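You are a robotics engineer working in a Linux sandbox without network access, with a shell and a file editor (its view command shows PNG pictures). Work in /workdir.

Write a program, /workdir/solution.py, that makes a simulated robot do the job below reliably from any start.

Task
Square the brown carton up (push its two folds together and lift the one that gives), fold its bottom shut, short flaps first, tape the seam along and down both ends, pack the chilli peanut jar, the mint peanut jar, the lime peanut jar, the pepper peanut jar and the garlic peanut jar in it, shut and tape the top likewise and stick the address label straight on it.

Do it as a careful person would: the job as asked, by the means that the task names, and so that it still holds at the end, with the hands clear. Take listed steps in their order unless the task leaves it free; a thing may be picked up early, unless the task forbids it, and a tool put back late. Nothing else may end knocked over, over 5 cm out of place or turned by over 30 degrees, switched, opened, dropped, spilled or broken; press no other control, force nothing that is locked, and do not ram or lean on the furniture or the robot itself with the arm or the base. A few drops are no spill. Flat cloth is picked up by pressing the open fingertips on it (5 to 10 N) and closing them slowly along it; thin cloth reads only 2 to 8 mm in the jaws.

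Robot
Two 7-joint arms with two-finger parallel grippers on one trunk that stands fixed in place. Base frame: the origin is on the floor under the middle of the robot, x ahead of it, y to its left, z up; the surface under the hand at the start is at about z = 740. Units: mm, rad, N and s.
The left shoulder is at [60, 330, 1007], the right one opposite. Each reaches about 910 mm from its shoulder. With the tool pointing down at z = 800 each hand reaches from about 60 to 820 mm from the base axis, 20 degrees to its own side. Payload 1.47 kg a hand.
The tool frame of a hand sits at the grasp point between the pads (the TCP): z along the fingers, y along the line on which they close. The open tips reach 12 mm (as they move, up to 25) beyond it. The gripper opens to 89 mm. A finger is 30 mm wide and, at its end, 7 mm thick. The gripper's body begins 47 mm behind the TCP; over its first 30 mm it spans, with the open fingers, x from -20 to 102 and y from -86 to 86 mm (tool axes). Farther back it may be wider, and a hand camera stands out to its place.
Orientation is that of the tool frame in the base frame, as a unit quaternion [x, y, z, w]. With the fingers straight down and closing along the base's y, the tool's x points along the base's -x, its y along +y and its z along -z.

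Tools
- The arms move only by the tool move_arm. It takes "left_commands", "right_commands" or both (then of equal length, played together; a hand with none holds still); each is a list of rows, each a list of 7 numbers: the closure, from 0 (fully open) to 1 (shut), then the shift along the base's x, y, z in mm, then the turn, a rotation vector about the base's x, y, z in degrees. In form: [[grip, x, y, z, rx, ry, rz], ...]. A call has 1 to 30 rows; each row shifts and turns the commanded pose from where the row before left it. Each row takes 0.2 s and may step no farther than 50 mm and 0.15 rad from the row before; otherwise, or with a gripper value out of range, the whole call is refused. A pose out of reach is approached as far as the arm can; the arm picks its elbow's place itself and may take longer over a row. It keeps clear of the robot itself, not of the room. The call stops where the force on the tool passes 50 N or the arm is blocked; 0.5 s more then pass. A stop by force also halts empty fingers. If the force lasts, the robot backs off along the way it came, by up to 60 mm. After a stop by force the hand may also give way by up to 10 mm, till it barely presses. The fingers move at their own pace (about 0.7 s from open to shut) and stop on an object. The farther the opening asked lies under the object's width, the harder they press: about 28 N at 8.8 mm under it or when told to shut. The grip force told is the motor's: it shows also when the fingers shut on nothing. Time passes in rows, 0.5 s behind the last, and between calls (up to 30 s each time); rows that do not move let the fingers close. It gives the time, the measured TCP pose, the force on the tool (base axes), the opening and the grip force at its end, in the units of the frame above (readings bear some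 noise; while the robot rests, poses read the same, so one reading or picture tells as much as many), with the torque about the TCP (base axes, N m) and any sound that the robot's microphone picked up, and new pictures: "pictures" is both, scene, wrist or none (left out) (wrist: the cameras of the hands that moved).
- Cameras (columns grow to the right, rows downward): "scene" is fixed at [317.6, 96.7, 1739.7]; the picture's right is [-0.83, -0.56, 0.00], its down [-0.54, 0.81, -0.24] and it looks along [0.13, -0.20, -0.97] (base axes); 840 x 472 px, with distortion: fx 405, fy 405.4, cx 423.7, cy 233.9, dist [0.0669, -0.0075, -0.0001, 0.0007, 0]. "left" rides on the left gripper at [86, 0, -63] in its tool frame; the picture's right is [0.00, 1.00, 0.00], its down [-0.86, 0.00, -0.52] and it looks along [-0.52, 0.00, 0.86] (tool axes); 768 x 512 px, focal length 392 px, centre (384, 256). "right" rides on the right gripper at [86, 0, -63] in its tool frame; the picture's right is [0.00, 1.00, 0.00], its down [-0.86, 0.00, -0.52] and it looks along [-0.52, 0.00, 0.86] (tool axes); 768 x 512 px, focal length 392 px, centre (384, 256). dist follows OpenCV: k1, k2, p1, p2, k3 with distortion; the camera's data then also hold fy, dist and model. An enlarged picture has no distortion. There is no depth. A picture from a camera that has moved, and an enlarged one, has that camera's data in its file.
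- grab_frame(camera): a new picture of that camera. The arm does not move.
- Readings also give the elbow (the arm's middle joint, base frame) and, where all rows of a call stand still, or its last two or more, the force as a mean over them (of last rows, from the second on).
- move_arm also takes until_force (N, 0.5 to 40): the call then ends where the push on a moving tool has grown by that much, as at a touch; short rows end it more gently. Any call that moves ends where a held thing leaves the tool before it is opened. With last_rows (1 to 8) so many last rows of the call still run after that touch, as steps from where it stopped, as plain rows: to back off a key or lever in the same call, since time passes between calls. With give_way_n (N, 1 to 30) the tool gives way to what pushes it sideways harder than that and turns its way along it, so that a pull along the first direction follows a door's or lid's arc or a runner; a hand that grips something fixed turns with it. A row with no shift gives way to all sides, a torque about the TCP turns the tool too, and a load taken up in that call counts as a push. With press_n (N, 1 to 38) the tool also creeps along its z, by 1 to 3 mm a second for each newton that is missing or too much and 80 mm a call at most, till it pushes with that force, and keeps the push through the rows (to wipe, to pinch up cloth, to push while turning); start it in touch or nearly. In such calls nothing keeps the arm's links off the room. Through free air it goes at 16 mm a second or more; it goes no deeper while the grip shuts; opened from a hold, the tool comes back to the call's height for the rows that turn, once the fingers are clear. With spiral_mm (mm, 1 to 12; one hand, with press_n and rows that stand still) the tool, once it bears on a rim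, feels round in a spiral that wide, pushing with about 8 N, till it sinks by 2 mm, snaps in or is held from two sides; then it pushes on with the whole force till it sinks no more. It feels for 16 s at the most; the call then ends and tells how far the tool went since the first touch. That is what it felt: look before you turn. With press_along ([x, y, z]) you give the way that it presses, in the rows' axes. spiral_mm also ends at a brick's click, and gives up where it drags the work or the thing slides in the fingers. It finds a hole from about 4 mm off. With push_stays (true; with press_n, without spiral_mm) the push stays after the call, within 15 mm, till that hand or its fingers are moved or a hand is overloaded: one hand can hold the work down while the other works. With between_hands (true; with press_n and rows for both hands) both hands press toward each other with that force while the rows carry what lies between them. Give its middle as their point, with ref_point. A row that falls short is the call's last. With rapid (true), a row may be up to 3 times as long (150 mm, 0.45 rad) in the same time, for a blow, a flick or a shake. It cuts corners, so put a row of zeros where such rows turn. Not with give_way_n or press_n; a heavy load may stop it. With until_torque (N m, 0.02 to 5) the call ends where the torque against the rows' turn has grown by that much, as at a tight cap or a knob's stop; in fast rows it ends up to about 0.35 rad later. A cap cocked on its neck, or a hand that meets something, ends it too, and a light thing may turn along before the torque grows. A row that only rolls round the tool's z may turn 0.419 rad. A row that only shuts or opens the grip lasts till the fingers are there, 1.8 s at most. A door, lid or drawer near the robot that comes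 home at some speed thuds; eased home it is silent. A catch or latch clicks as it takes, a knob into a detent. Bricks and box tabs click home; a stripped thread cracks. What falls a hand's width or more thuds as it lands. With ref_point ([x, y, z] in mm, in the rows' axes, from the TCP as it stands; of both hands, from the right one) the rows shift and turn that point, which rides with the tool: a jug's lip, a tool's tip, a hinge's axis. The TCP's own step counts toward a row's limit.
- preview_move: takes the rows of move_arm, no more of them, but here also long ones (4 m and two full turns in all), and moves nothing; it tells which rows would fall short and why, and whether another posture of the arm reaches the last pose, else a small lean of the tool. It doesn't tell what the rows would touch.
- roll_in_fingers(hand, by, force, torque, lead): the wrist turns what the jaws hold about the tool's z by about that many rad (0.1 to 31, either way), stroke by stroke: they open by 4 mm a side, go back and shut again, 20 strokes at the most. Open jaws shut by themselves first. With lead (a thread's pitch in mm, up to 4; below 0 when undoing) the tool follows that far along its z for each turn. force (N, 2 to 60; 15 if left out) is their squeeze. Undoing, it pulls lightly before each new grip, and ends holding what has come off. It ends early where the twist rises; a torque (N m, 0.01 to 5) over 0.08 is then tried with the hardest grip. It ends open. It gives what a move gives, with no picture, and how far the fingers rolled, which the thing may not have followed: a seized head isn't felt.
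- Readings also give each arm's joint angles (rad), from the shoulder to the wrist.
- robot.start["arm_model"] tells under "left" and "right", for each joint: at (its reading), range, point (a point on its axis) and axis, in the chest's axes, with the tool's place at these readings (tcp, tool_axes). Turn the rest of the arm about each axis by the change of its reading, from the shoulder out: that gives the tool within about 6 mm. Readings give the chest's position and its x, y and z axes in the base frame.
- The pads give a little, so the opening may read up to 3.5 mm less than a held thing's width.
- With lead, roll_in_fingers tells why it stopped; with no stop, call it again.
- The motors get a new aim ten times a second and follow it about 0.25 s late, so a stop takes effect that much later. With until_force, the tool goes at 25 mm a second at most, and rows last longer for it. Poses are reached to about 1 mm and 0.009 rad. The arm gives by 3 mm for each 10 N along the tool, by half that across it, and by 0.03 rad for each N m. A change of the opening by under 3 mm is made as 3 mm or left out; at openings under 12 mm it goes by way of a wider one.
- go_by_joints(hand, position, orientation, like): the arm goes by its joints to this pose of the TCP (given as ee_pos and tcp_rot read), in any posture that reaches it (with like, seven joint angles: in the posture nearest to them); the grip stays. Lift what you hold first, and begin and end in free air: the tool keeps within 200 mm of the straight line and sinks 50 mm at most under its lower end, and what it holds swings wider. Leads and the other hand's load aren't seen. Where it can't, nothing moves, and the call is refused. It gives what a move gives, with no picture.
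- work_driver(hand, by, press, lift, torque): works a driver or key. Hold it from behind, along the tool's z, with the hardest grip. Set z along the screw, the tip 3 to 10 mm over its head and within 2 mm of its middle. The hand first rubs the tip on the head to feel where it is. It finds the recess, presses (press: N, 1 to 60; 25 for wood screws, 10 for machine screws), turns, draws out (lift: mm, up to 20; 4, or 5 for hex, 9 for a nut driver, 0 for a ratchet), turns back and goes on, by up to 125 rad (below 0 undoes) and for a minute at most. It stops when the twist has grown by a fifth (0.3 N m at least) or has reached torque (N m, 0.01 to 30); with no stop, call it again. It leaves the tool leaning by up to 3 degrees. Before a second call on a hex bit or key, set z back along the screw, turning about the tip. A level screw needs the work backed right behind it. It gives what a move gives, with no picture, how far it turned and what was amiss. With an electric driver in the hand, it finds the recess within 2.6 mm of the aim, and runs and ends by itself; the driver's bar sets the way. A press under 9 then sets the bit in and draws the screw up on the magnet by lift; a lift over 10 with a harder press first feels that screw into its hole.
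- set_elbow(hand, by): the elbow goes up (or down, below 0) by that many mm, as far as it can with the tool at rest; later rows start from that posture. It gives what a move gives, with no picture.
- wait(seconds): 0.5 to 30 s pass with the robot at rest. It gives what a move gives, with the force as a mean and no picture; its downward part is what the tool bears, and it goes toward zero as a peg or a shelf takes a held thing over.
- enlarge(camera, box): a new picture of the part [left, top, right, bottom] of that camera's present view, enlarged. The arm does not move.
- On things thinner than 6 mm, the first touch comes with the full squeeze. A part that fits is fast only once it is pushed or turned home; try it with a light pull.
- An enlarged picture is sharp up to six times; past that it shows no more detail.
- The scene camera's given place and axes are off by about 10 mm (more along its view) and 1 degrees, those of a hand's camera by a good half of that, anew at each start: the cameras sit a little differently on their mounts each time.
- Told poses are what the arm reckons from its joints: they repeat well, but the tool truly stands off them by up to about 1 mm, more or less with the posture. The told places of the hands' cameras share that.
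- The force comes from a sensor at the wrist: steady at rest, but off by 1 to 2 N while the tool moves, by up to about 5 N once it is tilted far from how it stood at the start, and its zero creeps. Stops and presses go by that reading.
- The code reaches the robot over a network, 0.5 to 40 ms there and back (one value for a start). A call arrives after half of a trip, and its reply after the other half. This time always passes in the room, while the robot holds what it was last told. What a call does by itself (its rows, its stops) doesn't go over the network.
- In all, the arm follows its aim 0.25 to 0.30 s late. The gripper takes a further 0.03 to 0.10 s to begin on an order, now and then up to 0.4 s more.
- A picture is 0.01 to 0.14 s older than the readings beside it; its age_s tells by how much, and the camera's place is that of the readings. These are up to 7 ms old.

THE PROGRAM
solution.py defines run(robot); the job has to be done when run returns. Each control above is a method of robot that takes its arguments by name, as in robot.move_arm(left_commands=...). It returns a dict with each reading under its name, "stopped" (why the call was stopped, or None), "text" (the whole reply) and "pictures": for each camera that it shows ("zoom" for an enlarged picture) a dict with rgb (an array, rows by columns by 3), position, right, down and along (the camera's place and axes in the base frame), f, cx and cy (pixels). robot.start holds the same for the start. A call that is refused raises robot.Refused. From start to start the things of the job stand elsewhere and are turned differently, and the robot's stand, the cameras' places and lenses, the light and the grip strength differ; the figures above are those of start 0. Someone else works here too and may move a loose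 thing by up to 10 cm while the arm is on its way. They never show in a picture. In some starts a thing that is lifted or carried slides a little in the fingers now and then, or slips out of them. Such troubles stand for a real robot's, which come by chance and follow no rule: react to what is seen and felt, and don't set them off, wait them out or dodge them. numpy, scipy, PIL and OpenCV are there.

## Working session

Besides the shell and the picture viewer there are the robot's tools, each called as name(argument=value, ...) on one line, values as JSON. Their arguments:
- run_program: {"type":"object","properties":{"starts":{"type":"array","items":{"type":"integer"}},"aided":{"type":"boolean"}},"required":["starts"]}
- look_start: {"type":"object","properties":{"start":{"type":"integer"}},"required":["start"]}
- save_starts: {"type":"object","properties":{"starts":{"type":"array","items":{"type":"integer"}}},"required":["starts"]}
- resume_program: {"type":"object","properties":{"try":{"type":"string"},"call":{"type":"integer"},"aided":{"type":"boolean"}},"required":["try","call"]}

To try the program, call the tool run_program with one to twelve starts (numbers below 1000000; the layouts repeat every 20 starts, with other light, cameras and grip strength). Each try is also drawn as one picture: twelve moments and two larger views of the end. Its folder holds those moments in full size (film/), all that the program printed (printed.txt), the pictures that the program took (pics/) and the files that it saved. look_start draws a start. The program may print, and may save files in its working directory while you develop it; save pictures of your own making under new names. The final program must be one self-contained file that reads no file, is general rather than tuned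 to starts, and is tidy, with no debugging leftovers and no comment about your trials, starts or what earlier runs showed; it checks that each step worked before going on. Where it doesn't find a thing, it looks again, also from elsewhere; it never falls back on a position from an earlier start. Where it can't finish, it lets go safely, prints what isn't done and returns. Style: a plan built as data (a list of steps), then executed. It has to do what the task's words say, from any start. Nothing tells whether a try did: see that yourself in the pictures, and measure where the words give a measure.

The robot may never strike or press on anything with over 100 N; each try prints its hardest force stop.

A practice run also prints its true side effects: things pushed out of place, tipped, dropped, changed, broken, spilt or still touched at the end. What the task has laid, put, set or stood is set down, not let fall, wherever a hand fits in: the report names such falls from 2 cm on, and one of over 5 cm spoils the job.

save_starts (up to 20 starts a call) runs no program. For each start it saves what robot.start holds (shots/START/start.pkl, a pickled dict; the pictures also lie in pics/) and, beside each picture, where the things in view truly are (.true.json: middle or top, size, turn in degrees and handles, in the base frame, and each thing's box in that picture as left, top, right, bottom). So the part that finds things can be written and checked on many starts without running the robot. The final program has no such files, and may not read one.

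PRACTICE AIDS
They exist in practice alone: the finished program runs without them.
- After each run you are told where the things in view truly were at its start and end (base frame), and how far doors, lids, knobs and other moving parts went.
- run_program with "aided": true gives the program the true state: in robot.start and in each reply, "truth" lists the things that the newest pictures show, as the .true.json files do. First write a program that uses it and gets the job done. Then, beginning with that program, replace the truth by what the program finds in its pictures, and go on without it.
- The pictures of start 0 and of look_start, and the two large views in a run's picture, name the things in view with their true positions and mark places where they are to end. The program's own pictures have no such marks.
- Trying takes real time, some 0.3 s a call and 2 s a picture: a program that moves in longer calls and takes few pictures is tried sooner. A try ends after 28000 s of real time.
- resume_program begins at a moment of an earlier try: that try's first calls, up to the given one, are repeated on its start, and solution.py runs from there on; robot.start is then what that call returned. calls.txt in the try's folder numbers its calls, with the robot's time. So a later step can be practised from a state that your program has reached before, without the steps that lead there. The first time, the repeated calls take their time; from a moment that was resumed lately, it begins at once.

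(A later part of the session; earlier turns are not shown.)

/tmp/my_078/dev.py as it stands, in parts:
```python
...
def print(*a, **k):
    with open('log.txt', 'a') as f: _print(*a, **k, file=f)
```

```bash
cd /workdir; cat my/p1_eyes.py; ls runs | tail -30; cat my/mk.sh my/res.sh my/why.sh
```

```text
# ---------------------------------------------------------------- seeing

# Each colour as margins that are all positive for it; from log red/green, log blue/green and log brightness.
COLOURS = {
    'brown': lambda r, b, light: [(r - b - 0.21) / 0.15, (r + 0.08) / 0.1, (0.67 - r) / 0.1],
    'red': lambda r, b, light: [(r - 0.42) / 0.15, (b + 0.35) / 0.12, (0.33 - b) / 0.15],
    'green': lambda r, b, light: [(-0.42 - r - b) / 0.15, (-0.13 - r) / 0.1, (-0.07 - b) / 0.1],
    'yellow': lambda r, b, light: [(-0.82 - b) / 0.25, (0.33 - r) / 0.07],
    'purple': lambda r, b, light: [(r - 0.19) / 0.12, (b - 0.33) / 0.15],
    'dark': lambda r, b, light: [(-0.4 - light) / 0.3, (0.2 - np.hypot(r, b)) / 0.08],
    'grey': lambda r, b, light: [(0.25 - light) / 0.2, (0.22 - np.hypot(r, b)) / 0.08],
    'white': lambda r, b, light: [(light - 0.05) / 0.2, (0.22 - np.hypot(r, b)) / 0.08],
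}


def opened(image, size):
    return cv2.morphologyEx(image, cv2.MORPH_OPEN, np.ones((size, size)))


def closed(image, size):
    return cv2.morphologyEx(image, cv2.MORPH_CLOSE, np.ones((size, size)))


class View:
    """A picture of a hand's camera, corrected for the camera's offset on its mount and for its colour cast."""

    def __init__(self, picture, mount, cast=0):
        axes = np.stack([picture[k] for k in ('right', 'down', 'along')], 1)
        self.rgb, self.f, self.middle = picture['rgb'], picture['f'], V(picture['cx'], picture['cy']) - 0.5
        self.place = picture['position'] + axes @ mount[:3]
        self.axes = axes @ Rotation.from_rotvec(mount[3:], degrees=True).as_matrix()
        self.logs, self.maps = np.log(cv2.GaussianBlur(self.rgb.astype(np.float32), (0, 0), 0.8) + 6) - np.float32(cast), {}

    def rays(self, pixels):
        rays = np.c_[(pixels - self.middle) / self.f, np.ones(len(pixels))] @ self.axes.T
        return rays / np.linalg.norm(rays, axis=1, keepdims=True)

    def pixels(self, points):
        """Where the points appear that lie ahead of the camera."""
        seen = (points - self.place) @ self.axes
        seen = seen[seen[:, 2] > 20]
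        return self.middle + self.f * seen[:, :2] / seen[:, 2:]

    def plan(self, image, corner, size):
        """A level square of an image as seen from above, a pixel for each mm."""
        lens = V((self.f, 0, self.middle[0]), (0, self.f, self.middle[1]), (0, 0, 1))
        warp = lens @ self.axes.T @ np.c_[np.eye(3, 2), corner - self.place]
        return cv2.warpPerspective(image, warp, (size, size), flags=cv2.WARP_INVERSE_MAP | cv2.INTER_LINEAR,
                                   borderMode=cv2.BORDER_REPLICATE)

    def trace(self, image, guess, reach):
        """The level line near a frame's x axis along which an image is brightest, as a frame, and the mean there."""
        line = np.linspace(-100, 100, 60)[:, None] * V(1, 0, 0)

        def mean(frame):
            return map_coordinates(image, self.pixels(frame.origin + line @ frame.R.T).T[::-1], order=1).mean()

        best = max((Frame(guess.point(0, v, 0), guess.yaw + yaw) for v in np.arange(-reach, reach, 0.5)
                    for yaw in np.arange(-7, 7, 0.25)), key=mean)
        return best, mean(best)

    def likeness(self, colour):
        """For each pixel: 1 where it has the colour, -1 where it has not. A 'mottled' colour takes in fine detail too."""
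        if colour.startswith('mottled'):
            detail = np.clip(((closed(self.logs, 11) - opened(self.logs, 11)).max(2) - 0.22) / 0.1, -1, 1)
            return opened(closed(np.maximum(detail, self.likeness(colour.split()[1])), 25), 25)
        if colour not in self.maps:
            r, g, b = self.logs.transpose(2, 0, 1)
            like = np.clip(np.min(COLOURS[colour](r - g, b - g, g - np.median(g)), 0), -1, 1)
            if colour == 'dark':    # leave out thin lines, and the fingers, which reach in from the lower edge
                like = opened(like, 7)
                blobs = cv2.connectedComponents((like > 0).astype(np.uint8))[1]
                like[np.isin(blobs, blobs[-1]) & (blobs > 0)] = -1
            self.maps[colour] = like
        return self.maps[colour]

    def sums(self, colour, blur):
        """The likeness summed along the rows; with a blur, only its steps count."""
        if (colour, blur) not in self.maps:
            like = self.likeness(colour)
            steps = like - cv2.GaussianBlur(like, (0, 0), blur) if blur else like
            self.maps[colour, blur] = np.pad(np.cumsum(steps, 1), ((0, 0), (1, 0)))
        return self.maps[colour, blur]

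    def cover(self, points, colour, blur=0):
        """The likeness summed over the outline of a convex body, and the outline's area in the picture."""
        pixels, (rows, columns) = self.pixels(points), self.rgb.shape[:2]
        if len(pixels) < 3:
            return np.zeros(2)
        hull = pixels[cv2.convexHull(pixels.astype(np.float32), returnPoints=False)[:, 0]]
        hull = np.roll(hull, -hull[:, 1].argmin(), 0)
        top, lowest = hull[0, 1], hull[:, 1].argmax()
        y = np.arange(max(0, round(top)), min(rows, round(hull[lowest, 1]) + 1))
        share = np.minimum(y + 0.5, hull[lowest, 1]) - np.maximum(y - 0.5, top)
        sums, ends = self.sums(colour, blur), []
        for side in (hull[:lowest + 1], np.vstack([hull[:1], hull[:lowest - 1:-1]])):
            x = np.clip(np.interp(y, side[:, 1], side[:, 0]) + 0.5, 0, columns - 1e-3)
            k = x.astype(int)
            ends.append(np.stack([sums[y, k] + (x - k) * (sums[y, k + 1] - sums[y, k]), x]))
        return (ends[0] - ends[1]) @ share


CAMERA, CAMERA_TILT = V(86, 0, -63), 31                # in the tool's axes
OPEN_TIPS = V((15, -49.4, 12.2), (15, 49.4, 12.2))     # the edges of the open fingertips that face the camera


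def fingers(pictures):
    """The pixels of each open finger: the fingers are what stays dark in all pictures."""
    grey = np.max([p['rgb'].mean(2) for p in pictures], 0)
    blobs = cv2.connectedComponents((grey < 1.6 * np.percentile(grey[-100:], 10)).astype(np.uint8))[1]
    return [blobs == np.bincount(side[side > 0]).argmax() for side in np.split(blobs[-1], 2)]


def tip_of(finger):
    rows, columns = np.nonzero(finger)
    top = np.sort(rows)[10]
    return V(columns[rows == top + 1].mean(), top - 0.5)


def colour_cast(pictures):
    """How far the colour of the grey fingers is from grey."""
    grey = np.any(fingers(pictures), 0)
    logs = np.log(np.mean([p['rgb'][grey] for p in pictures], (0, 1)) + 6)
    return logs - logs[1]


def calibrate(pictures, hand):
    """A camera's offset on its mount (mm, degrees), from pictures of which the last was taken at the pose given.

    With the right offset the rays to matched features meet, and the fingertips appear where they are.
    """
    sift = cv2.SIFT_create(1500, contrastThreshold=0.02)
    features = [sift.detectAndCompute(cv2.cvtColor(p['rgb'], cv2.COLOR_RGB2GRAY), None) for p in pictures]
    pairs = []
    for i, j in combinations(range(len(pictures)), 2):
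        (spots, marks), (other_spots, other_marks) = features[i], features[j]
        matches = np.array([(spots[a.queryIdx].pt, other_spots[a.trainIdx].pt)
                            for a, b in cv2.BFMatcher().knnMatch(marks, other_marks, k=2)
                            if a.distance < 0.7 * b.distance]).reshape(-1, 2, 2) - 0.25
        pairs.append((i, j, matches[np.linalg.norm(matches[:, 0] - matches[:, 1], axis=1) > 8]))
    seen_tips = V(*map(tip_of, fingers(pictures)))

    def misses(mount):
        views, found = [View(p, mount) for p in pictures], [mount / (6, 6, 6, 0.6, 0.6, 0.6) * 0.3]
        found.append(np.tile((views[-1].pixels(hand.p + OPEN_TIPS @ hand.R.T) - seen_tips).ravel(), 25) / 2)
        for i, j, matches in pairs:
            base = unit(views[j].place - views[i].place)
            a, b = views[i].rays(matches[:, 0]), views[j].rays(matches[:, 1])
            spread = np.hypot(np.linalg.norm(np.cross(base, a), axis=1), np.linalg.norm(np.cross(base, b), axis=1))
            found.append(views[i].f * np.cross(a, b) @ base / spread)
        return np.concatenate(found)

    mount = np.zeros(6)
    for scale in (30, 8, 2, 0.7):
        mount = least_squares(misses, mount, loss='cauchy', f_scale=scale, x_scale=(6, 6, 6, 0.6, 0.6, 0.6)).x
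    print('   mount', np.round(mount, 2).tolist(), int((np.abs(misses(mount)) < 1).sum()), np.round(misses(mount)[6:10] * 2, 1))  #dev
    return mount


def box(x, y, z, n=2):
    """Points on the edges of a box."""
    points = np.stack(np.meshgrid(*[np.linspace(*span, n) for span in (x, y)], z), -1).reshape(-1, 3)
    return points[np.isin(points[:, 0], x) | np.isin(points[:, 1], y)]


def drum(x, y, radius, z):
    return V(*[(x + radius * cos(a), y + radius * sin(a), h) for a in range(0, 360, 15) for h in z])


class Shape(namedtuple('Shape', 'name parts grain least_fit', defaults=(0.25,))):
    """A thing made of convex parts (colour, points); grain is the step of a search for it, in mm."""

    def locate(self, views, guess, reach, swing):
        """Searches round a guess, by reach (mm) and swing (degrees). Returns the best frame and its fit, up to 1."""
        radius = max(np.hypot(*points.T[:2]).max() for _, points in self.parts)
        per_mm = np.degrees(1 / radius) if swing else 0

        def frame(x):
            return Frame(guess.origin + (x[0], x[1], 0), guess.yaw + x[2] * per_mm)

        def covers(x, blur):
            f = frame(x)
            return V(*[sum(view.cover(f.origin + points @ f.R.T, colour, blur) for view in views)
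                       for colour, points in self.parts])

        def steps(span):
            return np.linspace(-span, span, 2 * int(np.ceil(span / self.grain)) + 1)

        grid = product(steps(reach), steps(reach), steps(swing / per_mm if swing else 0))
        x = V(*max(grid, key=lambda x: covers(x, 50)[:, 0].sum()))
        for blur, size in ((20, self.grain / 2), (5, 1.5)):
            x = minimize(lambda x: -covers(x, blur)[:, 0].sum(), x, method='Nelder-Mead',
                         options=dict(initial_simplex=x + size * np.eye(4, 3), xatol=0.1, fatol=np.inf)).x
        likeness, area = covers(x, 0).T
        return frame(x), (likeness / (area + 50)).min()


class Disc(namedtuple('Disc', 'name colour radius height')):
    """A thing known by its round, level top."""

    least_fit = 0.47

    def locate(self, views, guess, reach, swing):
        """Searches a plan view for a ring of edges round the colour. Returns the best frame and its fit, up to 1."""
        y, x = np.mgrid[-30:31, -30:31]
        ring = np.exp(-(np.hypot(x, y) - self.radius) ** 2 / 1.5)
        ring = ring * np.exp(2j * np.arctan2(y, x)) / ring.sum()
        inside = np.hypot(x, y) < self.radius - 3
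        corner, size = guess.origin + (-reach - 30, -reach - 30, self.height), int(2 * reach + 61)
        fits = []
        for view in views:
            plan = view.plan(view.logs, corner, size)
            slope = cv2.Sobel(plan, -1, 1, 0) + 1j * cv2.Sobel(plan, -1, 0, 1)
            edges = (slope ** 2).sum(2) / ((np.abs(slope) ** 2).sum(2) + 0.15)
            roundness = cv2.filter2D(edges.real, -1, ring.real) + cv2.filter2D(edges.imag, -1, ring.imag)
            colour = cv2.filter2D(view.plan(view.likeness(self.colour), corner, size), -1, inside / inside.sum())
            fits.append(roundness * np.clip(colour + 0.4, 0, 1))
        fit = np.mean(np.sort(fits, 0)[-2:], 0)[30:-30, 30:-30]
        row, column = np.unravel_index(fit.argmax(), fit.shape)
        return Frame(guess.origin + (column - reach, row - reach, 0), guess.yaw), fit.max()


def nodded(pose, target):
    """The pose, turned about the line on which the fingers close so that its camera looks toward the target."""
    x, _, z = (target - pose.p) @ pose.R - CAMERA
    return pose._replace(R=pose.R @ ry(np.clip(np.degrees(np.arctan2(x, z)) + CAMERA_TILT, -40, 40)))


class Job:
    """The robot, and what is known of the things."""

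    def __init__(self, robot):
        self.robot, self.arms = robot, Arms(robot)
        self.mounts, self.casts, self.jars = {}, {}, {}
        self.carton = self.gun = self.gun_home = self.label = None
        self.skew = 0    # how the left hand is turned against the label

    def look(self, *hands):
        return [View(self.robot.grab_frame(camera=h)['pictures'][h], self.mounts[h], self.casts[h]) for h in hands]

    def find(self, shape, guess, *hands, reach=110, swing=20):
        """Looks for a thing round where it was last; if it is not seen, looks again from other places."""
        home = {h: self.arms.aim[h] for h in hands}
        for shift in (None, (0, 0, 70), (-50, 0, 120), (50, 0, 120)):
            if shift:
                with suppress(OutOfReach):
                    self.arms.go(**{h: [nodded(pose.shifted(V(*shift)), guess.origin)] for h, pose in home.items()}, rest=1)
            frame, fit = shape.locate(self.look(*hands), guess, reach, swing)
            if fit > shape.least_fit:
                return frame
        raise Unseen('the %s is not to be seen' % shape.name)

    def close_in(self, shape, frame, ways, eyes=None, **search):
        """Takes the hands up to a thing, until it is still seen where they went. ways(frame) gives their poses."""
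        for _ in range(5):
            track = ways(frame)
            self.arms.go(**track, step=30, rest=1)
            self.arms.tare(*track)
            aimed, frame = frame, self.find(shape, frame, *(eyes or track), **search)
            if np.linalg.norm(frame.origin - aimed.origin) < 7 and abs(frame.yaw - aimed.yaw) < 4:
                return frame
        raise Failed('the %s does not stay in one place' % shape.name)
072_start50
073_start11
073_start14
073_start16
073_start30
073_start33
073_start41
073_start42
073_start43
073_start45
073_start46
073_start50
073_start9
074_start45
075_start45
076_start45
077_start42
078_start42
079_start16
079_start19
079_start22
079_start23
079_start24
079_start25
079_start26
079_start28
079_start29
079_start31
079_start34
079_start41
#!/bin/bash
# usage: my/mk.sh TRY CALL [calls to draw] < tail.py
cd /workdir; cat my/p0_core.py my/p1_*.py my/p2_*.py my/p3_*.py my/dev2.py my/true_see.py - > solution.py; python3 my/fake.py "$@"
#!/bin/bash
# usage: my/res.sh RUN JOBN FIRST LAST [CALL] : builds solution.py that resumes from the dumped state, at PLAN[FIRST..LAST]
cd /workdir; d=$(ls -d runs/$1* | head -1); n=${5:-$2}
printf 'def run(robot):\n    resume(robot, %s, %s, %s)\n' "$(cat $d/job_$2.txt)" $3 $4 | my/mk.sh $(basename $d) $n
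#!/bin/bash
# usage: my/why.sh RUN [n] : troubles and ends of all the starts of a run
for d in /workdir/runs/$1_start*; do echo "--- $(basename $d)"; grep -E "Trying|refused|leant|thud|passed its|blocked|FAILED|Stopped|out of reach" $d/log.txt | cut -c1-190; done
```

```bash
cd /workdir; cat my/p2_c.py my/p2_d.py
```

```text
# ---------------------------------------------------------------- turning over, packing


def quarter_turn(job, middle, there, roll, extent, name):
    """Clasps the carton by its end walls, lifts it, rolls it by a quarter turn and sets it down."""
    arms, style = job.arms, Clasp(45, DOWN, AHEAD)
    shape = Shape('carton', [('brown', box(extent[0], (-LONG - 2, LONG + 2), V(0, extent[1]) + TABLE - middle.origin[2], 5))], 20)

    def above(frame):
        return both_clasp([(frame.shifted(0, 0, 130), roll + 10)], END_WALL + 40, style)

    for h, (pose,) in above(middle).items():
        arms.swing(h, pose, POSTURES[h + name])
    middle = job.close_in(shape, middle, above)
    arms.go(**both_clasp([(middle, roll)], END_WALL + 16, style), step=20)
    move_clasped(arms, middle, there, roll, 90, TABLE + 178, END_WALL, style)
    arms.go(**both_clasp([(there.shifted(0, 0, 40), roll + 80)], END_WALL + 22, style), step=20)
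    arms.go(**both_clasp([(there.at_height(TABLE + 230), roll + 70), (there.at_height(TABLE + 270), -30)], END_WALL + 40, style))


def turn_over(job):
    """Turns the carton onto its taped bottom, in two quarter turns about its long axis."""
    middle = Frame((*job.carton.origin[:2], TABLE + 130), job.carton.yaw + 90)
    lying = Frame((470, -218, TABLE + 97), 20)
    quarter_turn(job, middle, lying, -40, ((-SHORT - 2, SHORT + 2), 198), ' at end')
    quarter_turn(job, lying, lying.at_height(TABLE + 68), -55, ((-130, 68), 197), ' at lying end')
    job.carton = Frame((*lying.origin[:2], UPRIGHT), lying.yaw - 90)


JAR_GRIP, LYING_GRIP = 48.0, 33.0   # the height of the TCP on a standing and on a lying jar
JAR_OPEN, LYING_OPEN, JAR_LET_GO = 70.0, 63.0, 60.0
JAR_HELD = 49.3                     # fingers that shut no farther neither flick a jar that slips nor catch at its lid
FLOOR, OVER_FLAPS = TABLE + 8, UPRIGHT + FLAP + 35
# Each jar's place in the carton: u, v, where the hand's camera faces (all in the carton's axes) and the hand's lean.
SLOTS = {
    'chilli': (73, 3, 167, -18),
    'mint': (0, 3, 15, 12),
    'lime': (-62, 4, 0, -10),
    'pepper': (31, 60, -90, -18),
    'garlic': (31, -49, 90, -11),
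}
LAID, STOOD = Frame((600, 335, TABLE), 35), Frame((550, 300, TABLE), 8)   # where a fallen jar is laid and stood up
LEFT_SHOULDER, WRIST = V(60, 330, 1007), 255.0    # the wrist lies this far behind the TCP


def bearing(p):
    """The direction of a place from the left shoulder; the camera can face up to 167 degrees either side of it."""
    return np.degrees(np.arctan2(p[1] - LEFT_SHOULDER[1], p[0] - LEFT_SHOULDER[0]))


def at_jar(foot, facing, lean, opening=JAR_OPEN, height=JAR_GRIP):
    """The pose that has the fingers round a jar."""
    return Pose(V(*foot) + height * UP, rz(facing + 180) @ ry(lean) @ DOWN, opening)


def room_at(job, name, pose):
    """How far a hand at a jar keeps from the other jars, the carton, the label feeder and the wall, as far as that matters."""
    points = hand_outline(pose)
    blocks = (job.carton, (LONG + 4, SHORT + 4, FLAP + 6)), (job.label.shifted(15, 0, -40), (75, 80, 42))
    gaps = [(np.abs(frame.local(points)) - size).max(1).min() - 5 for frame, size in blocks]
    return min(*gaps, *gaps_to_jars(job, points, name), SIDE_WALL - 10 - points[:, 1].max(), 14)


def clear_for_packing(job):
    job.arms.shift('right', V(0, -120, 30))


def swing_over(arms, pose):
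    """Takes the left hand over a pose, high enough to carry a jar over the flaps; near the wall the elbow is drawn in."""
    x, y, _ = pose.p
    if x < TABLE_EDGE or y > SIDE_WALL - 120:
        raise Failed('the hand has no room over the jar')
    facing = np.degrees(np.arctan2(pose.R[1, 0], pose.R[0, 0]))
    posture = POSTURES['over jars'] + V(0, 0, np.interp(y, (200, 320), (0, -0.5)), 0, 0, 0, np.radians(wrap(facing - bearing(pose.p))))
    arms.rise('left', OVER_FLAPS + JAR_GRIP)
    arms.swing('left', pose._replace(p=V(x, y, OVER_FLAPS + JAR_GRIP)), posture)


def grip_jar(arms, name, pose):
    """Brings the open fingers down to the pose, feeling their way, shuts them on a jar and lifts it a little."""
    if arms.move('left', pose.shifted(60 * UP), pose, step=5, rest=1, until_force=5):
        arms.shift('left', 60 * UP, step=15)
        raise Missed('something is in the way of the fingers')
    arms.grasp('left', name + ' jar', 2 * JAR_RADIUS, JAR_HELD)
    width = arms.opening('left')
    arms.shift('left', 20 * UP, step=8)
    show(arms, 'lifted %.1f' % arms.reply['left_finger_force'] if not DRY else '', ['left'])
    if arms.opening('left') < width - 1.2:
        set_jar_down(arms, pose)
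        raise Missed('the %s jar has slid to the fingertips' % name)


def set_jar_down(arms, pose):
    """Lowers the jar until it touches, at about the pose given, and lets go of it."""
    arms.move('left', pose.opened(JAR_HELD).shifted(30 * UP), step=15, rest=1)
    arms.tare('left')
    if not arms.move('left', pose.opened(JAR_HELD).shifted(-10 * UP), step=3, until_force=3) and not DRY:
        arms.check_hold('left')
    show(arms, 'touch', ['left'])
    arms.release('left', JAR_LET_GO)
    arms.move('left', pose.opened(JAR_LET_GO).shifted(60 * UP), step=10)


def fallen(name):
    """A jar on its side, with x toward its bottom: its lid, and the whole of it."""
    colour = 'dark' if name == 'pepper' else LIDS[name].colour
    lid = V(*[(x, LID_RADIUS * sin(a), JAR_RADIUS + LID_RADIUS * cos(a)) for x in (-38, -23) for a in range(-60, 61, 15)])
    body = drum(0, 0, JAR_RADIUS - 1, (-36, 36)) @ ry(90).T + JAR_RADIUS * UP
    return Shape('fallen %s jar' % name, [(colour, lid), ('mottled ' + colour, body)], 12, -0.05)


def stand_jar_up(job, name, jar):
    """Lays a fallen jar where there is room, takes it anew with a slanting hand and stands it up."""
    arms, shape, grip = job.arms, fallen(name), None

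    def on_side(jar, height, offset, lean):
        facing = bearing(jar.origin) + np.clip(wrap(jar.yaw - bearing(jar.origin)), -165, 160)
        return at_jar(jar.point(offset, 0, 0), facing, lean, LYING_OPEN, height)

    def merit(pose):
        wrist = pose.p - WRIST * pose.R[:, 2] - LEFT_SHOULDER
        return min(room_at(job, name, pose), np.linalg.norm(wrist) - 280, 690 - np.linalg.norm(wrist + 240 * UP), 5)

    def above(jar):
        nonlocal grip
        grips = product((LYING_GRIP, LYING_GRIP + 8), (0, 18, -8), (0, 15, -15, 30, 45))
        grip = max(grips, key=lambda grip: merit(on_side(jar, *grip)))
        print('   grip', grip, merit(on_side(jar, *grip)))  #dev
        swing_over(arms, on_side(jar, *grip))
        return dict(left=[on_side(jar, *grip).shifted(100 * UP)])

    jar = job.close_in(shape, jar, above, reach=36, swing=40)
    grip_jar(arms, name, on_side(jar, *grip))
    swing_over(arms, on_side(LAID, *grip))
    set_jar_down(arms, on_side(LAID, *grip))
    jar = job.close_in(shape, LAID, lambda jar: dict(left=[on_side(jar, 130, 0, 20)]), reach=60, swing=40)
    arms.move('left', on_side(jar, 120, -3, 55), turn=5)
    grip_jar(arms, name, on_side(jar, LYING_GRIP, -3, 55))
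    arms.move('left', *[at_jar(STOOD.origin, STOOD.yaw, lean, JAR_HELD, 100) for lean in (10, -35)], step=15, turn=5)
    set_jar_down(arms, at_jar(STOOD.origin, STOOD.yaw, -35, height=JAR_HEIGHT / 2 + 3))
    arms.move('left', at_jar(STOOD.origin, STOOD.yaw, -10, height=170))
    return STOOD


def search_jar(job, name):
    """Looks over the board and the table for a jar that has fallen, and returns where it stands or has been stood up."""
    sights = []
    for y in (120, 350):
        swing_over(job.arms, at_jar((490, y - 60, TABLE), 90, 20))
        sights.append((job.look('left'), Frame((490, y, 0), 0)))

    def best(shape, heights, swing):
        found = [shape.locate(views, middle.at_height(z), 180, swing) for views, middle in sights for z in heights]
        seen, fit = max(found, key=lambda pair: pair[1])
        return seen if fit > shape.least_fit else None

    if seen := best(LIDS[name], (TABLE, BOARD), 0):
        return seen
    if seen := best(fallen(name), [(TABLE + BOARD) / 2], 180):
        return stand_jar_up(job, name, seen)
    raise Failed('the %s jar is not to be found' % name)


def take_jar(job, name):
    """Takes a jar from above, with the lean that it needs in the carton."""
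    arms, (_, _, turn, lean), facing = job.arms, SLOTS[name], None

    def merit(jar, facing):
        return room_at(job, name, at_jar(jar.origin, facing, lean)) - 0.02 * abs(facing - job.carton.yaw - turn)

    def above(jar):
        nonlocal facing
        facing = max(bearing(jar.origin) + np.arange(-165, 136, 15), key=lambda facing: merit(jar, facing))
        print('   facing', name, round(facing), round(room_at(job, name, at_jar(jar.origin, facing, lean, JAR_OPEN)), 1))  #dev
        swing_over(arms, at_jar(jar.origin, facing, lean))
        return dict(left=[at_jar(jar.origin + 90 * UP, facing, lean)])

    for _ in range(5):
        try:
            job.jars[name] = job.close_in(LIDS[name], job.jars[name], above, swing=0)
        except Unseen:
            job.jars[name] = search_jar(job, name)
            continue
        if not jars_moved(job):
            return grip_jar(arms, name, at_jar(job.jars[name].origin, facing, lean))
    raise Failed('the %s jar cannot be taken' % name)


def pack_jar(job, name):
    """Stands a jar at its place in the carton, and looks that it stands there."""
    arms, (u, v, turn, lean) = job.arms, SLOTS[name]
    take_jar(job, name)
    swing_over(arms, at_jar(job.carton.point(u, v, 0), job.carton.yaw + turn, lean))
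    seen, fit = standing(job.carton, FLAP).locate(job.look('left'), job.carton, 110, 20)
    if fit > 0.7 and np.linalg.norm(seen.origin - job.carton.origin) > 12:
        job.carton = seen
    slot = job.carton.at_height(FLOOR).shifted(u, v, 0)
    down, over = [at_jar(slot.at_height(z).origin, slot.yaw + turn, lean, JAR_HELD) for z in (FLOOR, OVER_FLAPS)]
    with suppress(Missed):    # a jar that slips out here may still stand at its place
        arms.move('left', over, step=15)
        set_jar_down(arms, down)
    arms.move('left', over.opened(JAR_LET_GO), step=25, rest=1)
    job.find(LIDS[name], slot, 'left', reach=24, swing=0)
    del job.jars[name]
# ---------------------------------------------------------------- the label
# The label's own axes, from its middle: x along it, away from the end that overhangs the feeder.

PANEL, PINCH = 38.0, 20.0     # the label bends in thirds; the fingertips end this far from the first bend
LEVEL = V((0, 0, 1), (1, 0, 0), (0, 1, 0))    # fingers along x, closing vertically, camera toward +y
ON_FEEDER, HANGING = (20, 0, 0), (20, 35, 40)     # how steeply the thirds slope down, from the fingers on
LAYING = [HANGING, (23, 28, 24), (26, 18, 9), (30, 6, 0)]
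LABEL_PLACE = V(0, -45, LID + 2)     # on the near long flap, in the carton's axes


def bent(slopes):
    """Points along the label from the fingertips to its far end, which stays where it is when the label lies flat."""
    steps = [length * V(cos(a), 0, -sin(a)) for length, a in zip((PINCH, PANEL, PANEL), slopes)]
    return V(1.5 * PANEL, 0, 0) - np.cumsum([V(0, 0, 0)] + steps[::-1], 0)[::-1]


def holding_label(frame, slopes, skew, shift=(0, 0, 0), opening=0):
    return frame.hand(bent(slopes)[0] + shift, ry(slopes[0]) @ rz(skew) @ LEVEL, opening)


def eye_on(target, distance, yaw, pitch):
    """The pose from which a hand's camera looks at the target, along the yaw and by the pitch off the vertical."""
    R = rz(yaw) @ ry(CAMERA_TILT - pitch) @ DOWN
    return Pose(target - R @ (CAMERA + distance * V(-sin(CAMERA_TILT), 0, cos(CAMERA_TILT))), R, 0)


def find_long_edges(view, carton):
    """The shut carton's frame, set midway between the long edges of its top."""
    logs = cv2.GaussianBlur(view.logs, (0, 0), 1)
    steps = np.minimum(np.linalg.norm(cv2.Sobel(logs, -1, 1, 0) + 1j * cv2.Sobel(logs, -1, 0, 1), axis=2), 1.5)
    (left, a), (right, b) = [view.trace(steps, carton.shifted(0, s * (SHORT + 2), LID), 9) for s in (1, -1)]
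    print('   edges', carton.local(left.origin), left.yaw, carton.local(right.origin), right.yaw, round(a, 2), round(b, 2))  #dev
    return left.toward(right, 0.5).at_height(carton.origin[2])


def best_skew(label, carton):
    """The least turn of the hand against the label that keeps the wrist clear of the carton."""
    def room(skew):
        pose = holding_label(label, ON_FEEDER, skew)
        axis = carton.local(pose.p - np.outer(range(50, 280, 10), pose.R[:, 2]))
        return np.linalg.norm(np.maximum(np.abs(axis[:, :2]) - (LONG, SHORT), 0), axis=1).min()

    return max(range(0, -41, -4), key=lambda skew: min(room(skew), 65))


def take_label(job):
    """Pinches the label's free end and peels it off the feeder, while the right camera watches."""
    arms = job.arms

    def ready(label):
        job.skew = best_skew(label, job.carton)
        return dict(left=[holding_label(label, ON_FEEDER, job.skew, (-35, 0, 80), 36)],
                    right=[eye_on(label.origin, 270, 70, 48)])

    poses = ready(job.label)
    arms.rise('left', TABLE + 260)
    arms.swing('left', poses['left'][0].shifted(90 * UP), POSTURES['with label'])
    arms.swing('right', poses['right'][0], POSTURES['at feeder'])
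    label = job.label = job.close_in(LABEL, job.label, ready, eyes=['right'])
    print('skew', job.skew)  #dev
    arms.move('left', *[holding_label(label, ON_FEEDER, job.skew, shift, 36) for shift in ((-40, 0, 30), (-35, 0, 0))], step=15)
    arms.move('left', holding_label(label, ON_FEEDER, job.skew, (-2, 0, 0), 36), step=8, rest=1)
    arms.set_jaws('left', 0)
    arms.holds['left'] = LABEL.name
    arms.move('left', holding_label(label, (20, 20, 20), job.skew, (0, 0, 12)), step=5)
    arms.move('left', holding_label(label, (20, 20, 20), job.skew, (-10, 0, 90)), step=20, rest=1)
    show(arms, 'label up', ['left'])  #dev
    if LABEL.locate(job.look('right'), label, 12, 0)[1] > LABEL.least_fit and not DRY:
        arms.holds['left'] = None
        raise Missed('the label is still on the feeder')


def stick_label(job):
    """Lays the label down from its far end, holds that with the right hand and draws the left hand out."""
    arms = job.arms
    arms.move('right', arms.aim['right'].shifted(V(-30, -80, 40)))
    arms.swing('right', eye_on(job.carton.point(0, -20, 0), 280, job.carton.yaw + 180, 32), POSTURES['over label'])
    job.carton = job.find(standing(job.carton, LID), job.carton, 'right')
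    job.carton = find_long_edges(*job.look('right'), job.carton)
    place = aim = job.carton.shifted(*LABEL_PLACE)

    hover = 14 * UP
    hanging = Shape(LABEL.name, [('white', np.vstack([bent(HANGING) + hover + (0, y, 0) for y in (-46, 46)]))], 8)
    arms.go(left=[holding_label(aim, HANGING, job.skew, 45 * UP)],
            right=[eye_on(place.point(-10, 0, 40), 240, place.yaw + 180, 42)], step=25, turn=5)
    for _ in range(3):
        arms.move('left', holding_label(aim, HANGING, job.skew, hover), step=15, rest=2)
        seen = job.find(hanging, place, 'right', reach=24, swing=20)
        snap(job, 'hanging', place)  #dev
        off, turn = place.local(seen.origin), seen.yaw - place.yaw
        if abs(off[1]) < 2.5 and abs(turn) < 1:
            break
        aim = Frame(place.origin + rz(-turn) @ (aim.origin - seen.origin), aim.yaw - turn)
    arms.move('left', *[holding_label(aim, slopes, job.skew) for slopes in LAYING], step=4, turn=2, rest=1)

    arms.move('right', place.hand((55, 0, 90), AHEAD), place.hand((PANEL, 0, 12), AHEAD), step=20)
    arms.bear_down('right', 20, 7)
    arms.holds['left'] = None
    arms.move('left', holding_label(aim, LAYING[-1], job.skew, (0, 0, 3), 14))
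    arms.move('left', holding_label(aim, LAYING[-1], job.skew, (-35, 0, 3), 14), step=4)
    arms.move('left', holding_label(aim, LAYING[-1], job.skew, (-70, 0, 45)), step=20)
    job.label = place


def rub_label(job):
    """Rubs the whole label down from its far end on, while the left hand holds the carton, and checks how it lies."""
    arms, place = job.arms, job.label
    arms.move('left', *[job.carton.hand((-88, 62, z), ry(40) @ LEVEL) for z in (60, 25)], step=25, turn=5)
    arms.bear_down('left', 25, 12)
    arms.press('right', -UP, 7)
    depth = place.local(arms.aim['right'].p)[2] - tips(0)
    lanes = [(x, side * 38 * (-1) ** k, depth) for k, x in enumerate((42, 21, 0, -21, -42)) for side in (1, -1)]
    for ends in zip(lanes[::2], lanes[1::2]):
        arms.move('right', *[place.hand(p, AHEAD) for p in ends], step=8, rest=1)
        show(arms, 'rubbed', K=place)  #dev
    arms.go(**{h: [arms.aim[h].shifted(25 * UP)] for h in HANDS}, step=15)
    arms.go(left=[arms.aim['left'].shifted(job.carton.R @ V(-40, 60, 90))],
            right=[eye_on(place.origin, 260, place.yaw + 180, 30)], rest=1)
    seen = job.find(LABEL, place, 'right', reach=24, swing=20)
    snap(job, 'stuck', place)  #dev
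    if abs(seen.yaw - place.yaw) > 4 or np.linalg.norm(seen.origin - place.origin) > 15:
        raise Failed('the label does not lie straight at its place')
```

```bash
cd /workdir; cat my/dev2.py my/true_see.py; ls runs/079_start23 runs/079_start23/film; tail -30 runs/079_start23/log.txt | cut -c1-220
```

```text
import json, time as _time
np.set_printoptions(precision=1, suppress=True, linewidth=200)
KNOWN = ('time:', 'left_', 'right_', 'chest', 'left joints allow', 'right joints allow')
class Log:
    def __init__(s, robot):
        s._r = robot; s.n = 0; s.start = robot.start; s.Refused = robot.Refused; s.truth = {}
        s._take(robot.start)
        if 'arm_model' not in s.start: s.start = dict(s.start, arm_model=ARM_MODEL)
    def _take(s, r):
        s.seen = []
        for t in r.get('truth', []) or []:
            s.truth[t['name']] = t; s.seen.append(t['name'])
    def __getattr__(s, name):
        f = getattr(s._r, name)
        def call(**kw):
            r = f(**kw); s.n += 1; s._take(r)
            with open('states.jsonl', 'a') as fh: fh.write(json.dumps({'n': s.n, 'call': name, **{k: v for k, v in r.items() if k not in ('pictures', 'text')}}) + '\n')
            extra = [l for l in r['text'].split('\n') if l and not l.startswith(KNOWN) and 'so far' not in l]
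            if extra and name not in ('enlarge','grab_frame'): print(f'   [{s.n} {name}]', ' | '.join(extra).replace('; the commanded pose is now the measured one','').replace('the force on the tool changed by as much as was asked','touch').split('; the commanded')[0][:300])
            return r
        return call
    def carton(s):
        T = s.truth; c = T.get('brown carton') if 'brown carton' in s.seen else None
        o = f"   [{s.n}] carton {c['centre']} yaw {c['yaw']} tilt {c['tilt']} " if c else f'   [{s.n}] '
        c = T.get('brown carton inside') if 'brown carton inside' in s.seen else None
        if c: o += f"in {c['top']} "
        for n in sorted(s.seen, key=lambda n: n.split()[::-1]):
            t = T[n]
            if 'now' in t:
                w = n.split()[2:]
                o += ' ' + w[0][0].upper() + {'wall': 'w', 'top': 't', 'bottom': 'b'}[w[1]] + f"={t['now']:.0f}"
        print(o.replace('.0',''))
_print = print
def print(*a, **k):
    with open('log.txt', 'a') as f: _print(*a, **k, file=f)
DRY = 'DRY' in globals()
def show(arms, tag='', hs=HANDS, K=None):
    R = np.eye(3) if K is None else K.R
    print(f'[{arms.robot.n}]', tag, *[f"{h[0]} p{arms.place(h) if K is None else K.local(arms.place(h))} F{arms.force(h)@R} w{arms.opening(h)}" for h in hs])
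def peek(arms, cam='scene'):
    arms.robot.grab_frame(camera=cam); arms.robot.carton()
def joints(arms):
    print('   q', *[np.round(arms.reply[h + '_joint angles'], 2).tolist() for h in HANDS])
ARM_MODEL = {'left': {'at': [0.4105, -0.53023, 0.03246, 2.07851, 0.01588, 1.59296, -2.70317], 'range': [[-3.05433, 3.05433], [-2.02458, 2.05949], [-3.05433, 3.05433], [-0.05236, 3.15905], [-3.05433, 3.05433], [-1.65806, 3.10669], [-3.05433, 3.05433]], 'point': [[60.0, 330.0, 0.0], [60.0, 330.0, 0.0], [-75.9, 389.1, 252.8], [-35.0, 369.5, 279.3], [272.8, 223.6, 364.4], [272.8, 223.6, 364.4], [341.6, 191.3, 267.4]], 'axis': [[0.0, 0.0, -1.0], [0.3991, 0.9169, 0.0], [0.4637, -0.2018, -0.8627], [0.4246, 0.9052, 0.0164], [-0.905, 0.4249, -0.0223], [0.425, 0.9052, 0.0007], [-0.0004, -0.0005, 1.0]], 'slides': [False, False, False, False, False, False, False], 'tcp': [341.7, 191.4, 117.6], 'tool_axes': [[-1.0, 0.0004, -0.0004], [0.0004, 1.0, 0.0005], [0.0004, 0.0005, -1.0]]}, 'right': {'at': [0.78959, -0.27681, -0.13142, 2.03802, -0.03613, 1.37864, -2.47139], 'range': [[-3.05433, 3.05433], [-2.02458, 2.05949], [-3.05433, 3.05433], [-0.05236, 3.15905], [-3.05433, 3.05433], [-1.65806, 3.10669], [-3.05433, 3.05433]], 'point': [[60.0, -330.0, 0.0], [60.0, -330.0, 0.0], [3.6, -386.9, 281.8], [43.7, -356.2, 296.1], [320.6, -140.4, 306.6], [320.6, -140.4, 306.6], [380.1, -93.2, 209.6]], 'axis': [[0.0, 0.0, 1.0], [-0.7101, 0.7041, 0.0], [-0.1925, -0.1941, 0.9619], [-0.6151, 0.7876, 0.0358], [0.7693, 0.6096, -0.1912], [-0.621, 0.7838, 0.0004], [-0.0004, 0.0002, -1.0]], 'slides': [False, False, False, False, False, False, False], 'tcp': [380.1, -93.2, 59.8], 'tool_axes': [[-1.0, 0.0003, 0.0004], [0.0003, 1.0, 0.0002], [-0.0004, 0.0002, -1.0]]}}
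def snap(job, tag, K):
    if DRY: return
    job.robot.grab_frame(camera='right'); show(job.arms, tag, K=K); t = job.robot.truth['address label']; print('    ', K.local(t['centre']), round(t['yaw'] - K.yaw + 90, 1), {k: v for k, v in t.items() if k not in ('name','centre','size','yaw','box')})
import pickle
_Job = Job; _loc = {Shape: Shape.locate, Disc: Disc.locate}
LOG = None
def true_frame(name, guess):
    T = LOG.truth
    if DRY and not T:
        for c in ('scene', 'left', 'right'): T.update({t['name']: t for t in json.load(open(f'/workdir/shots/{TRY if TRY.isdigit() else TRY.split("start")[1]}/pics/000_{c}.true.json'))['things']})
    z = guess.origin[2]
    if name == 'flat carton': t = T['brown carton']; return Frame((*t['centre'][:2], z), t['yaw'] + 90)
    if name == 'tape gun':
        if DRY and 'red tape gun' not in T: return Frame((411, -552, 769), 0)
        t = T['red tape gun']; return Frame(t['handles'][0], t['yaw'])
    if name == 'address label': t = T[name]; return Frame((*t['centre'][:2], z), guess.yaw + wrap(t['yaw'] + 90 - guess.yaw, 180))
    if name.startswith('fallen'): t = T[name[7:].replace('jar', 'peanut jar')]; print('      truly', {k: v for k, v in t.items() if k not in ('name', 'size', 'box')}); return Frame((*t['centre'][:2], z), guess.yaw)
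    if name.endswith('jar'): t = T[name.replace('jar', 'peanut jar')]; return Frame(V(*t['centre']) - (0, 0, 38), guess.yaw)
    if name == 'carton' and not DRY:
        a, b = T['brown carton'], T['brown carton back wall']
        return Frame((*(V(*a['centre']) + b['centre'])[:2] / 2, z), guess.yaw + wrap(a['yaw'] - guess.yaw, 90))
def locate(shape, views, guess, reach, swing):
    try: true = true_frame(shape.name, guess)
    except KeyError: true = None
    if DRY: return (true if true and LOG.n < 9 else guess), 1
    t = _time.time(); frame, fit = _loc[type(shape)](shape, views, guess, reach, swing)
    print(f'[{LOG.n}] see {shape.name} {frame.origin} {frame.yaw:.1f} fit {fit:.2f} moved {np.linalg.norm(frame.origin - guess.origin):.0f}',
          f'err {true.local(frame.origin)} {frame.yaw - true.yaw:.1f}' if true else '', f'{_time.time() - t:.1f}s')
    pickle.dump(dict(views=[(cv2.imencode('.png', v.rgb)[1], v.f, v.middle, v.place, v.axes) for v in views], casts=[np.log(cv2.GaussianBlur(v.rgb.astype(np.float32), (0, 0), 0.8) + 6)[0, 0] - v.logs[0, 0] for v in views], shape=tuple(shape), guess=(guess.origin, guess.yaw), reach=reach, swing=swing,
                     found=(frame.origin, frame.yaw), true=true and (true.origin, true.yaw)), open(f'see_{LOG.n:03d}_{shape.name.split()[0]}.pkl', 'wb'))
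    return frame, fit
Shape.locate = Disc.locate = locate
if DRY:
    calibrate = lambda *a: np.zeros(6)
    colour_cast = lambda *a: np.zeros(3)
    find_seam = find_long_edges = lambda view, carton: carton
    class View:
        def __init__(s, *a): s.place = V(0, 0, 2000)
class Job(_Job):
    def __init__(s, robot, state=None):
        global LOG
        LOG = Log(robot); _Job.__init__(s, LOG); s.casts = {h: np.zeros(3) for h in HANDS}
        for h in HANDS:
            if s.arms.aim[h].opening < 30: s.arms.aim[h] = s.arms.aim[h].opened(0)
        if state:
            F = lambda v: Frame(v[1], v[2]) if isinstance(v, tuple) and v[0] == 'F' else {k: F(x) for k, x in v.items()} if isinstance(v, dict) else V(*v) if isinstance(v, list) else v
            for k, v in state.items():
                if k == 'aim': s.arms.aim = {h: Pose(V(*p), np.array(R), o) for h, (p, R, o) in v.items()}
                elif k in ('zero', 'holds'): setattr(s.arms, k, F(v))
                else: setattr(s, k, F(v))
def dump(job):
    F = lambda v: ('F', v.origin.tolist(), float(v.yaw)) if isinstance(v, Frame) else {k: F(x) for k, x in v.items()} if isinstance(v, dict) else v.tolist() if isinstance(v, (np.ndarray, np.floating)) else v
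    d = {k: F(v) for k, v in vars(job).items() if k not in ('robot', 'arms')}
    d.update(zero=F(job.arms.zero), holds=job.arms.holds, aim={h: (p.p.tolist(), p.R.tolist(), float(p.opening)) for h, p in job.arms.aim.items()})
    open(f'job_{LOG.n}.txt', 'w').write(repr(d))
def attempt(job, *steps):
    try:
        for f in steps:
            f, *a = f if isinstance(f, tuple) else (f,)
            f(job, *a); print('==', f.__name__, job.robot.n, 't', round(job.arms.reply['time'])); joints(job.arms); dump(job)
    except (Failed, job.robot.Refused) as e:
        print('FAILED', e); show(job.arms); joints(job.arms); peek(job.arms)
def camera_at(target, distance, yaw, pitch, opening=0):
    R = rz(yaw) @ ry(31.15 - pitch) @ DOWN
    return Pose(V(*target) - R @ V(-0.517, 0, 0.856) * distance - R @ V(86, 0, -63), R, opening)
_perform = perform
def perform(job, step):
    try: _perform(job, step)
    except Exception as e:
        print('FAILED', step.goal, '|', e); show(job.arms); joints(job.arms)
        if not DRY:
            for c in ('left', 'right', 'scene'): job.robot.grab_frame(camera=c)
            job.robot.carton()
        raise
    print('==', PLAN.index(step), step.goal, job.robot.n, 't', round(job.arms.reply['time']), *[np.round(job.arms.reply[h + '_joint angles'], 2).tolist() for h in HANDS]); dump(job)
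def resume(robot, state, first, last=99):
    job = Job(robot, state=state)
    try:
        for step in PLAN[first:last + 1]: perform(job, step)
    except (Failed, robot.Refused): pass
runs/079_start23:
calls.txt
film
film.png
job_43.txt
job_61.txt
job_7.txt
job_74.txt
job_89.txt
log.txt
pics
printed.txt
see_007_address.pkl
see_007_chilli.pkl
see_007_flat.pkl
see_007_garlic.pkl
see_007_lime.pkl
see_007_mint.pkl
see_007_pepper.pkl
see_007_tape.pkl
see_014_flat.pkl
see_015_chilli.pkl
see_015_garlic.pkl
see_015_lime.pkl
see_015_mint.pkl
see_015_pepper.pkl
see_067_carton.pkl
see_074_carton.pkl
see_093_tape.pkl
see_102_tape.pkl
see_104_tape.pkl
see_106_tape.pkl
see_108_tape.pkl
solution.py
states.jsonl

runs/079_start23/film:
00_0s.png
01_27s.png
02_39s.png
03_57s.png
04_76s.png
05_87s.png
06_104s.png
07_119s.png
08_142s.png
09_170s.png
10_192s.png
11_212s.png
[55] half 93.5 l p[ -3.2 122.1   7.5] F[0.5 6.3 0.9] w0.0 r p[  -6.3 -121.3    7.1] F[-1.2 -6.7  0.3] w0.0
[58] down l p[  8.6 121.2   4.7] F[ 0.4  4.7 -1.2] w0.0 r p[   7.1 -119.6    5.9] F[ 0.9 -5.8  0.6] w0.0
== 2 stand it bottom up 61 t 119 [-0.03, 0.24, 0.37, 1.69, 0.94, 1.25, -0.41] [0.04, -0.51, -0.47, 2.39, 0.79, 1.27, -0.43]
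[67] see carton [ 488.9 -169.6  933.5] -16.7 fit 0.48 moved 1 err [ 0.3 -1.5  0. ] -0.7 0.4s
[69] pinched l p[-117.    -0.2   76.1] F[ 0.3 -0.2 -0. ] w3.6 r p[117.2   0.4  76. ] F[-0.2  0.2  0.1] w3.6
[70] drawn l p[-116.4   -0.3   76.1] F[ 0.3 -0.  -0.3] w3.6 r p[117.2   0.7  76.5] F[-0.2 -0.1 -0.2] w3.6
[74] see carton [ 511.2 -146.9  933.5] -41.4 fit 0.45 moved 2 err [-0.4 -1.6  0. ] -0.4 0.4s
== 3 square the carton for shutting its bottom 74 t 135 [0.12, 0.27, 0.66, 1.42, 0.22, 1.5, -1.55] [0.1, 0.16, 0.06, 1.49, 0.08, 1.39, -0.69]
[79] short l p[-89.4   9.4  72.5] F[-5.4 -0.8  3.8] w0.0 r p[ 80.5 -13.7  76.3] F[5.  1.2 3. ] w0.0
[80] short l p[-67.1  13.9  41.5] F[-2.2  3.5 14.3] w0.0 r p[ 59.7 -23.3  43.3] F[ 0.5 -2.5 15.6] w0.0
[81] spread l p[-67.7  10.6  26.9] F[-0.3  0.8  3.5] w0.0 r p[  3.3 -21.2  25.9] F[1.2 1.2 3.6] w72.5
[83] left long l p[-72.9  52.2  46. ] F[-3.2  3.   6.1] w0.0 r p[  2.5 -22.4  24.9] F[-0.  -1.5  3.8] w72.5
[85] right long l p[-71.4  51.8  33.4] F[-2.2  4.1 11. ] w0.0 r p[ 51.1 -42.2  37.7] F[ 0.4 -1.7  4.3] w0.0
[88] held l p[-68.9  -0.9  28.8] F[-7.8  1.9 16. ] w0.0 r p[ 51.3 -41.8  33.6] F[1.2 0.3 4. ] w0.0
[89] right off l p[-68.8  -1.5  28.7] F[-6.6  0.5 16.9] w0.0 r p[  79.9 -152.2  173.7] F[-0.1  1.  -0.9] w0.0
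== 4 fold its bottom shut 89 t 174 [0.32, 0.25, 0.56, 1.87, -0.24, 0.8, -1.3] [-0.02, -0.32, -0.16, 2.04, 0.42, 1.36, 2.0]
[93] see tape gun [ 398.8 -536.3  769. ] -14.2 fit 0.93 moved 3 err [-2.3  0.2  0. ] -0.2 0.6s
[97] gun r p[ 442.  -547.3  829.4] F[-0.6  0.  -4.1] w22.1
   [98 move_arm] heard: thud | stopped in row 22 (right hand): the held thing left the tool
Trying again: the tape gun has slipped out of the fingers.
[102] see tape gun [ 345.7 -618.2  769. ] -1.7 fit -1.00 moved 98 err [ 119.  -106.3    0. ] 74.3 0.6s
[104] see tape gun [ 345.1 -584.1  769. ] -16.9 fit -0.99 moved 72 err [ 85.8 -98.6   0. ] 59.1 0.6s
[106] see tape gun [ 344.7 -592.3  769. ] -13.5 fit -0.99 moved 78 err [  93.7 -101.     0. ] 62.5 0.7s
[108] see tape gun [ 344.8 -591.2  769. ] -13.9 fit -0.99 moved 77 err [  92.6 -100.6    0. ] 62.1 0.6s
FAILED take the tape gun | the tape gun is not to be seen
[108]  l p[ 458.4 -103.7  965.2] F[-0.7  1.9  4.7] w0.0 r p[ 492.4 -547.6 1000.2] F[ 0.3 -1.1 -0.7] w54.0
   q [0.32, 0.25, 0.56, 1.87, -0.23, 0.8, -1.3] [-0.36, 0.12, -0.1, 1.78, -0.02, 1.36, 2.93]
   [111] carton [579, -82, 886] yaw 136 tilt 90 in [511, -152, 931]  Bb=89 Fb=89 Lb=90 Rb=90 Bt=2 Bw=92 Lw=88 Rw=88
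Stopped: the tape gun is not to be seen.
Not done: take the tape gun; tape its bottom; put the tape gun back; turn it over; draw it near the jars; make room for packing; pack the chilli peanut jar; pack the mint peanut jar; pack the lime peanut jar; pack the pe
```

```bash
cd /workdir; cat runs/079_start23/printed.txt | cut -c1-400; python3 - <<'E'
import json
for run in ('079_start23','079_start25','079_start28'):
    print(run)
    for l in open(f'runs/{run}/states.jsonl'):
        s=json.loads(l)
        if s.get('stopped') and 'held' in s['stopped'] : print(s['n'], s['stopped'], s['right_ee_pos'], s['right_grip_width'], s['right_finger_force'], s['right_contact_force'], s.get('heard'))
E
grep -n -B3 -A6 "tape gun has slipped" runs/079_start28/log.txt | cut -c1-200
```

```text
079_start23
98 stopped in row 22 (right hand): the held thing left the tool; the commanded pose is now the measured one [477.9, -486.7, 1089.3] 0.0 22.5 [0.5, 1.8, 0.0] thud
079_start25
206 stopped in row 7 (left hand): the held thing left the tool; the commanded pose is now the measured one [474.2, -369.6, 1038.1] 56.0 0.1 [0.1, 0.4, 0.1] thud
391 stopped in row 24 (right hand): the held thing left the tool; the commanded pose is now the measured one [417.8, -547.8, 892.5] 0.0 20.9 [-0.1, 0.8, -0.3] thud
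079_start28
97 stopped in row 8 (right hand): the held thing left the tool; the commanded pose is now the measured one [448.8, -532.4, 830.1] 0.0 20.5 [0.2, 0.6, -0.4] None
109 stopped in row 5 (right hand): the held thing left the tool; the commanded pose is now the measured one [438.9, -525.9, 935.6] 0.0 21.9 [-0.1, 0.7, -0.5] None
52-== 4 fold its bottom shut 89 t 174 [0.32, 0.25, 0.56, 1.88, -0.24, 0.79, -1.31] [0.01, -0.34, -0.19, 2.06, 0.41, 1.35, 2.01]
53-[93] see tape gun [ 404.3 -537.6  769. ] 6.8 fit 0.91 moved 4 err [-2.7 -0.2  0. ] -0.2 0.7s
54-   [97 move_arm] stopped in row 8 (right hand): the held thing left the tool
55:Trying again: the tape gun has slipped out of the fingers.
56-[101] see tape gun [ 394.6 -529.9  769. ] 4.8 fit 0.91 moved 12 err [-3.5 -0.6  0. ] -0.2 0.7s
57-[104] see tape gun [ 394.9 -530.5  769. ] 5.2 fit 0.92 moved 1 err [-3.2 -1.2  0. ] 0.2 0.8s
58-[108] gun r p[ 438.8 -525.6  828.9] F[-0.  -0.1 -4.1] w22.1
59-   [109 move_arm] stopped in row 5 (right hand): the held thing left the tool
60:Trying again: the tape gun has slipped out of the fingers.
61-[113] see tape gun [ 368.4 -591.7  769. ] 6.1 fit 0.91 moved 67 err [-1.6 -0.5  0. ] 0.1 0.6s
62-[116] see tape gun [ 367.6 -591.5  769. ] 5.6 fit 0.91 moved 1 err [-2.5 -0.2  0. ] -0.4 0.7s
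63-[120] gun r p[ 411.3 -586.5  829.9] F[-0.2 -0.4 -4.3] w22.1
64-== 5 take the tape gun 122 t 228 [0.32, 0.24, 0.56, 1.87, -0.23, 0.8, -1.31] [0.1, 0.53, -0.64, 1.27, 1.39, 1.6, -1.13]
65-   seam [ 0.  -4.5  3.5] -2.0 0.366
66-[130] see roller [ 507.  -152.6  968.5] -43.6 fit 0.93 moved 4  0.1s
```

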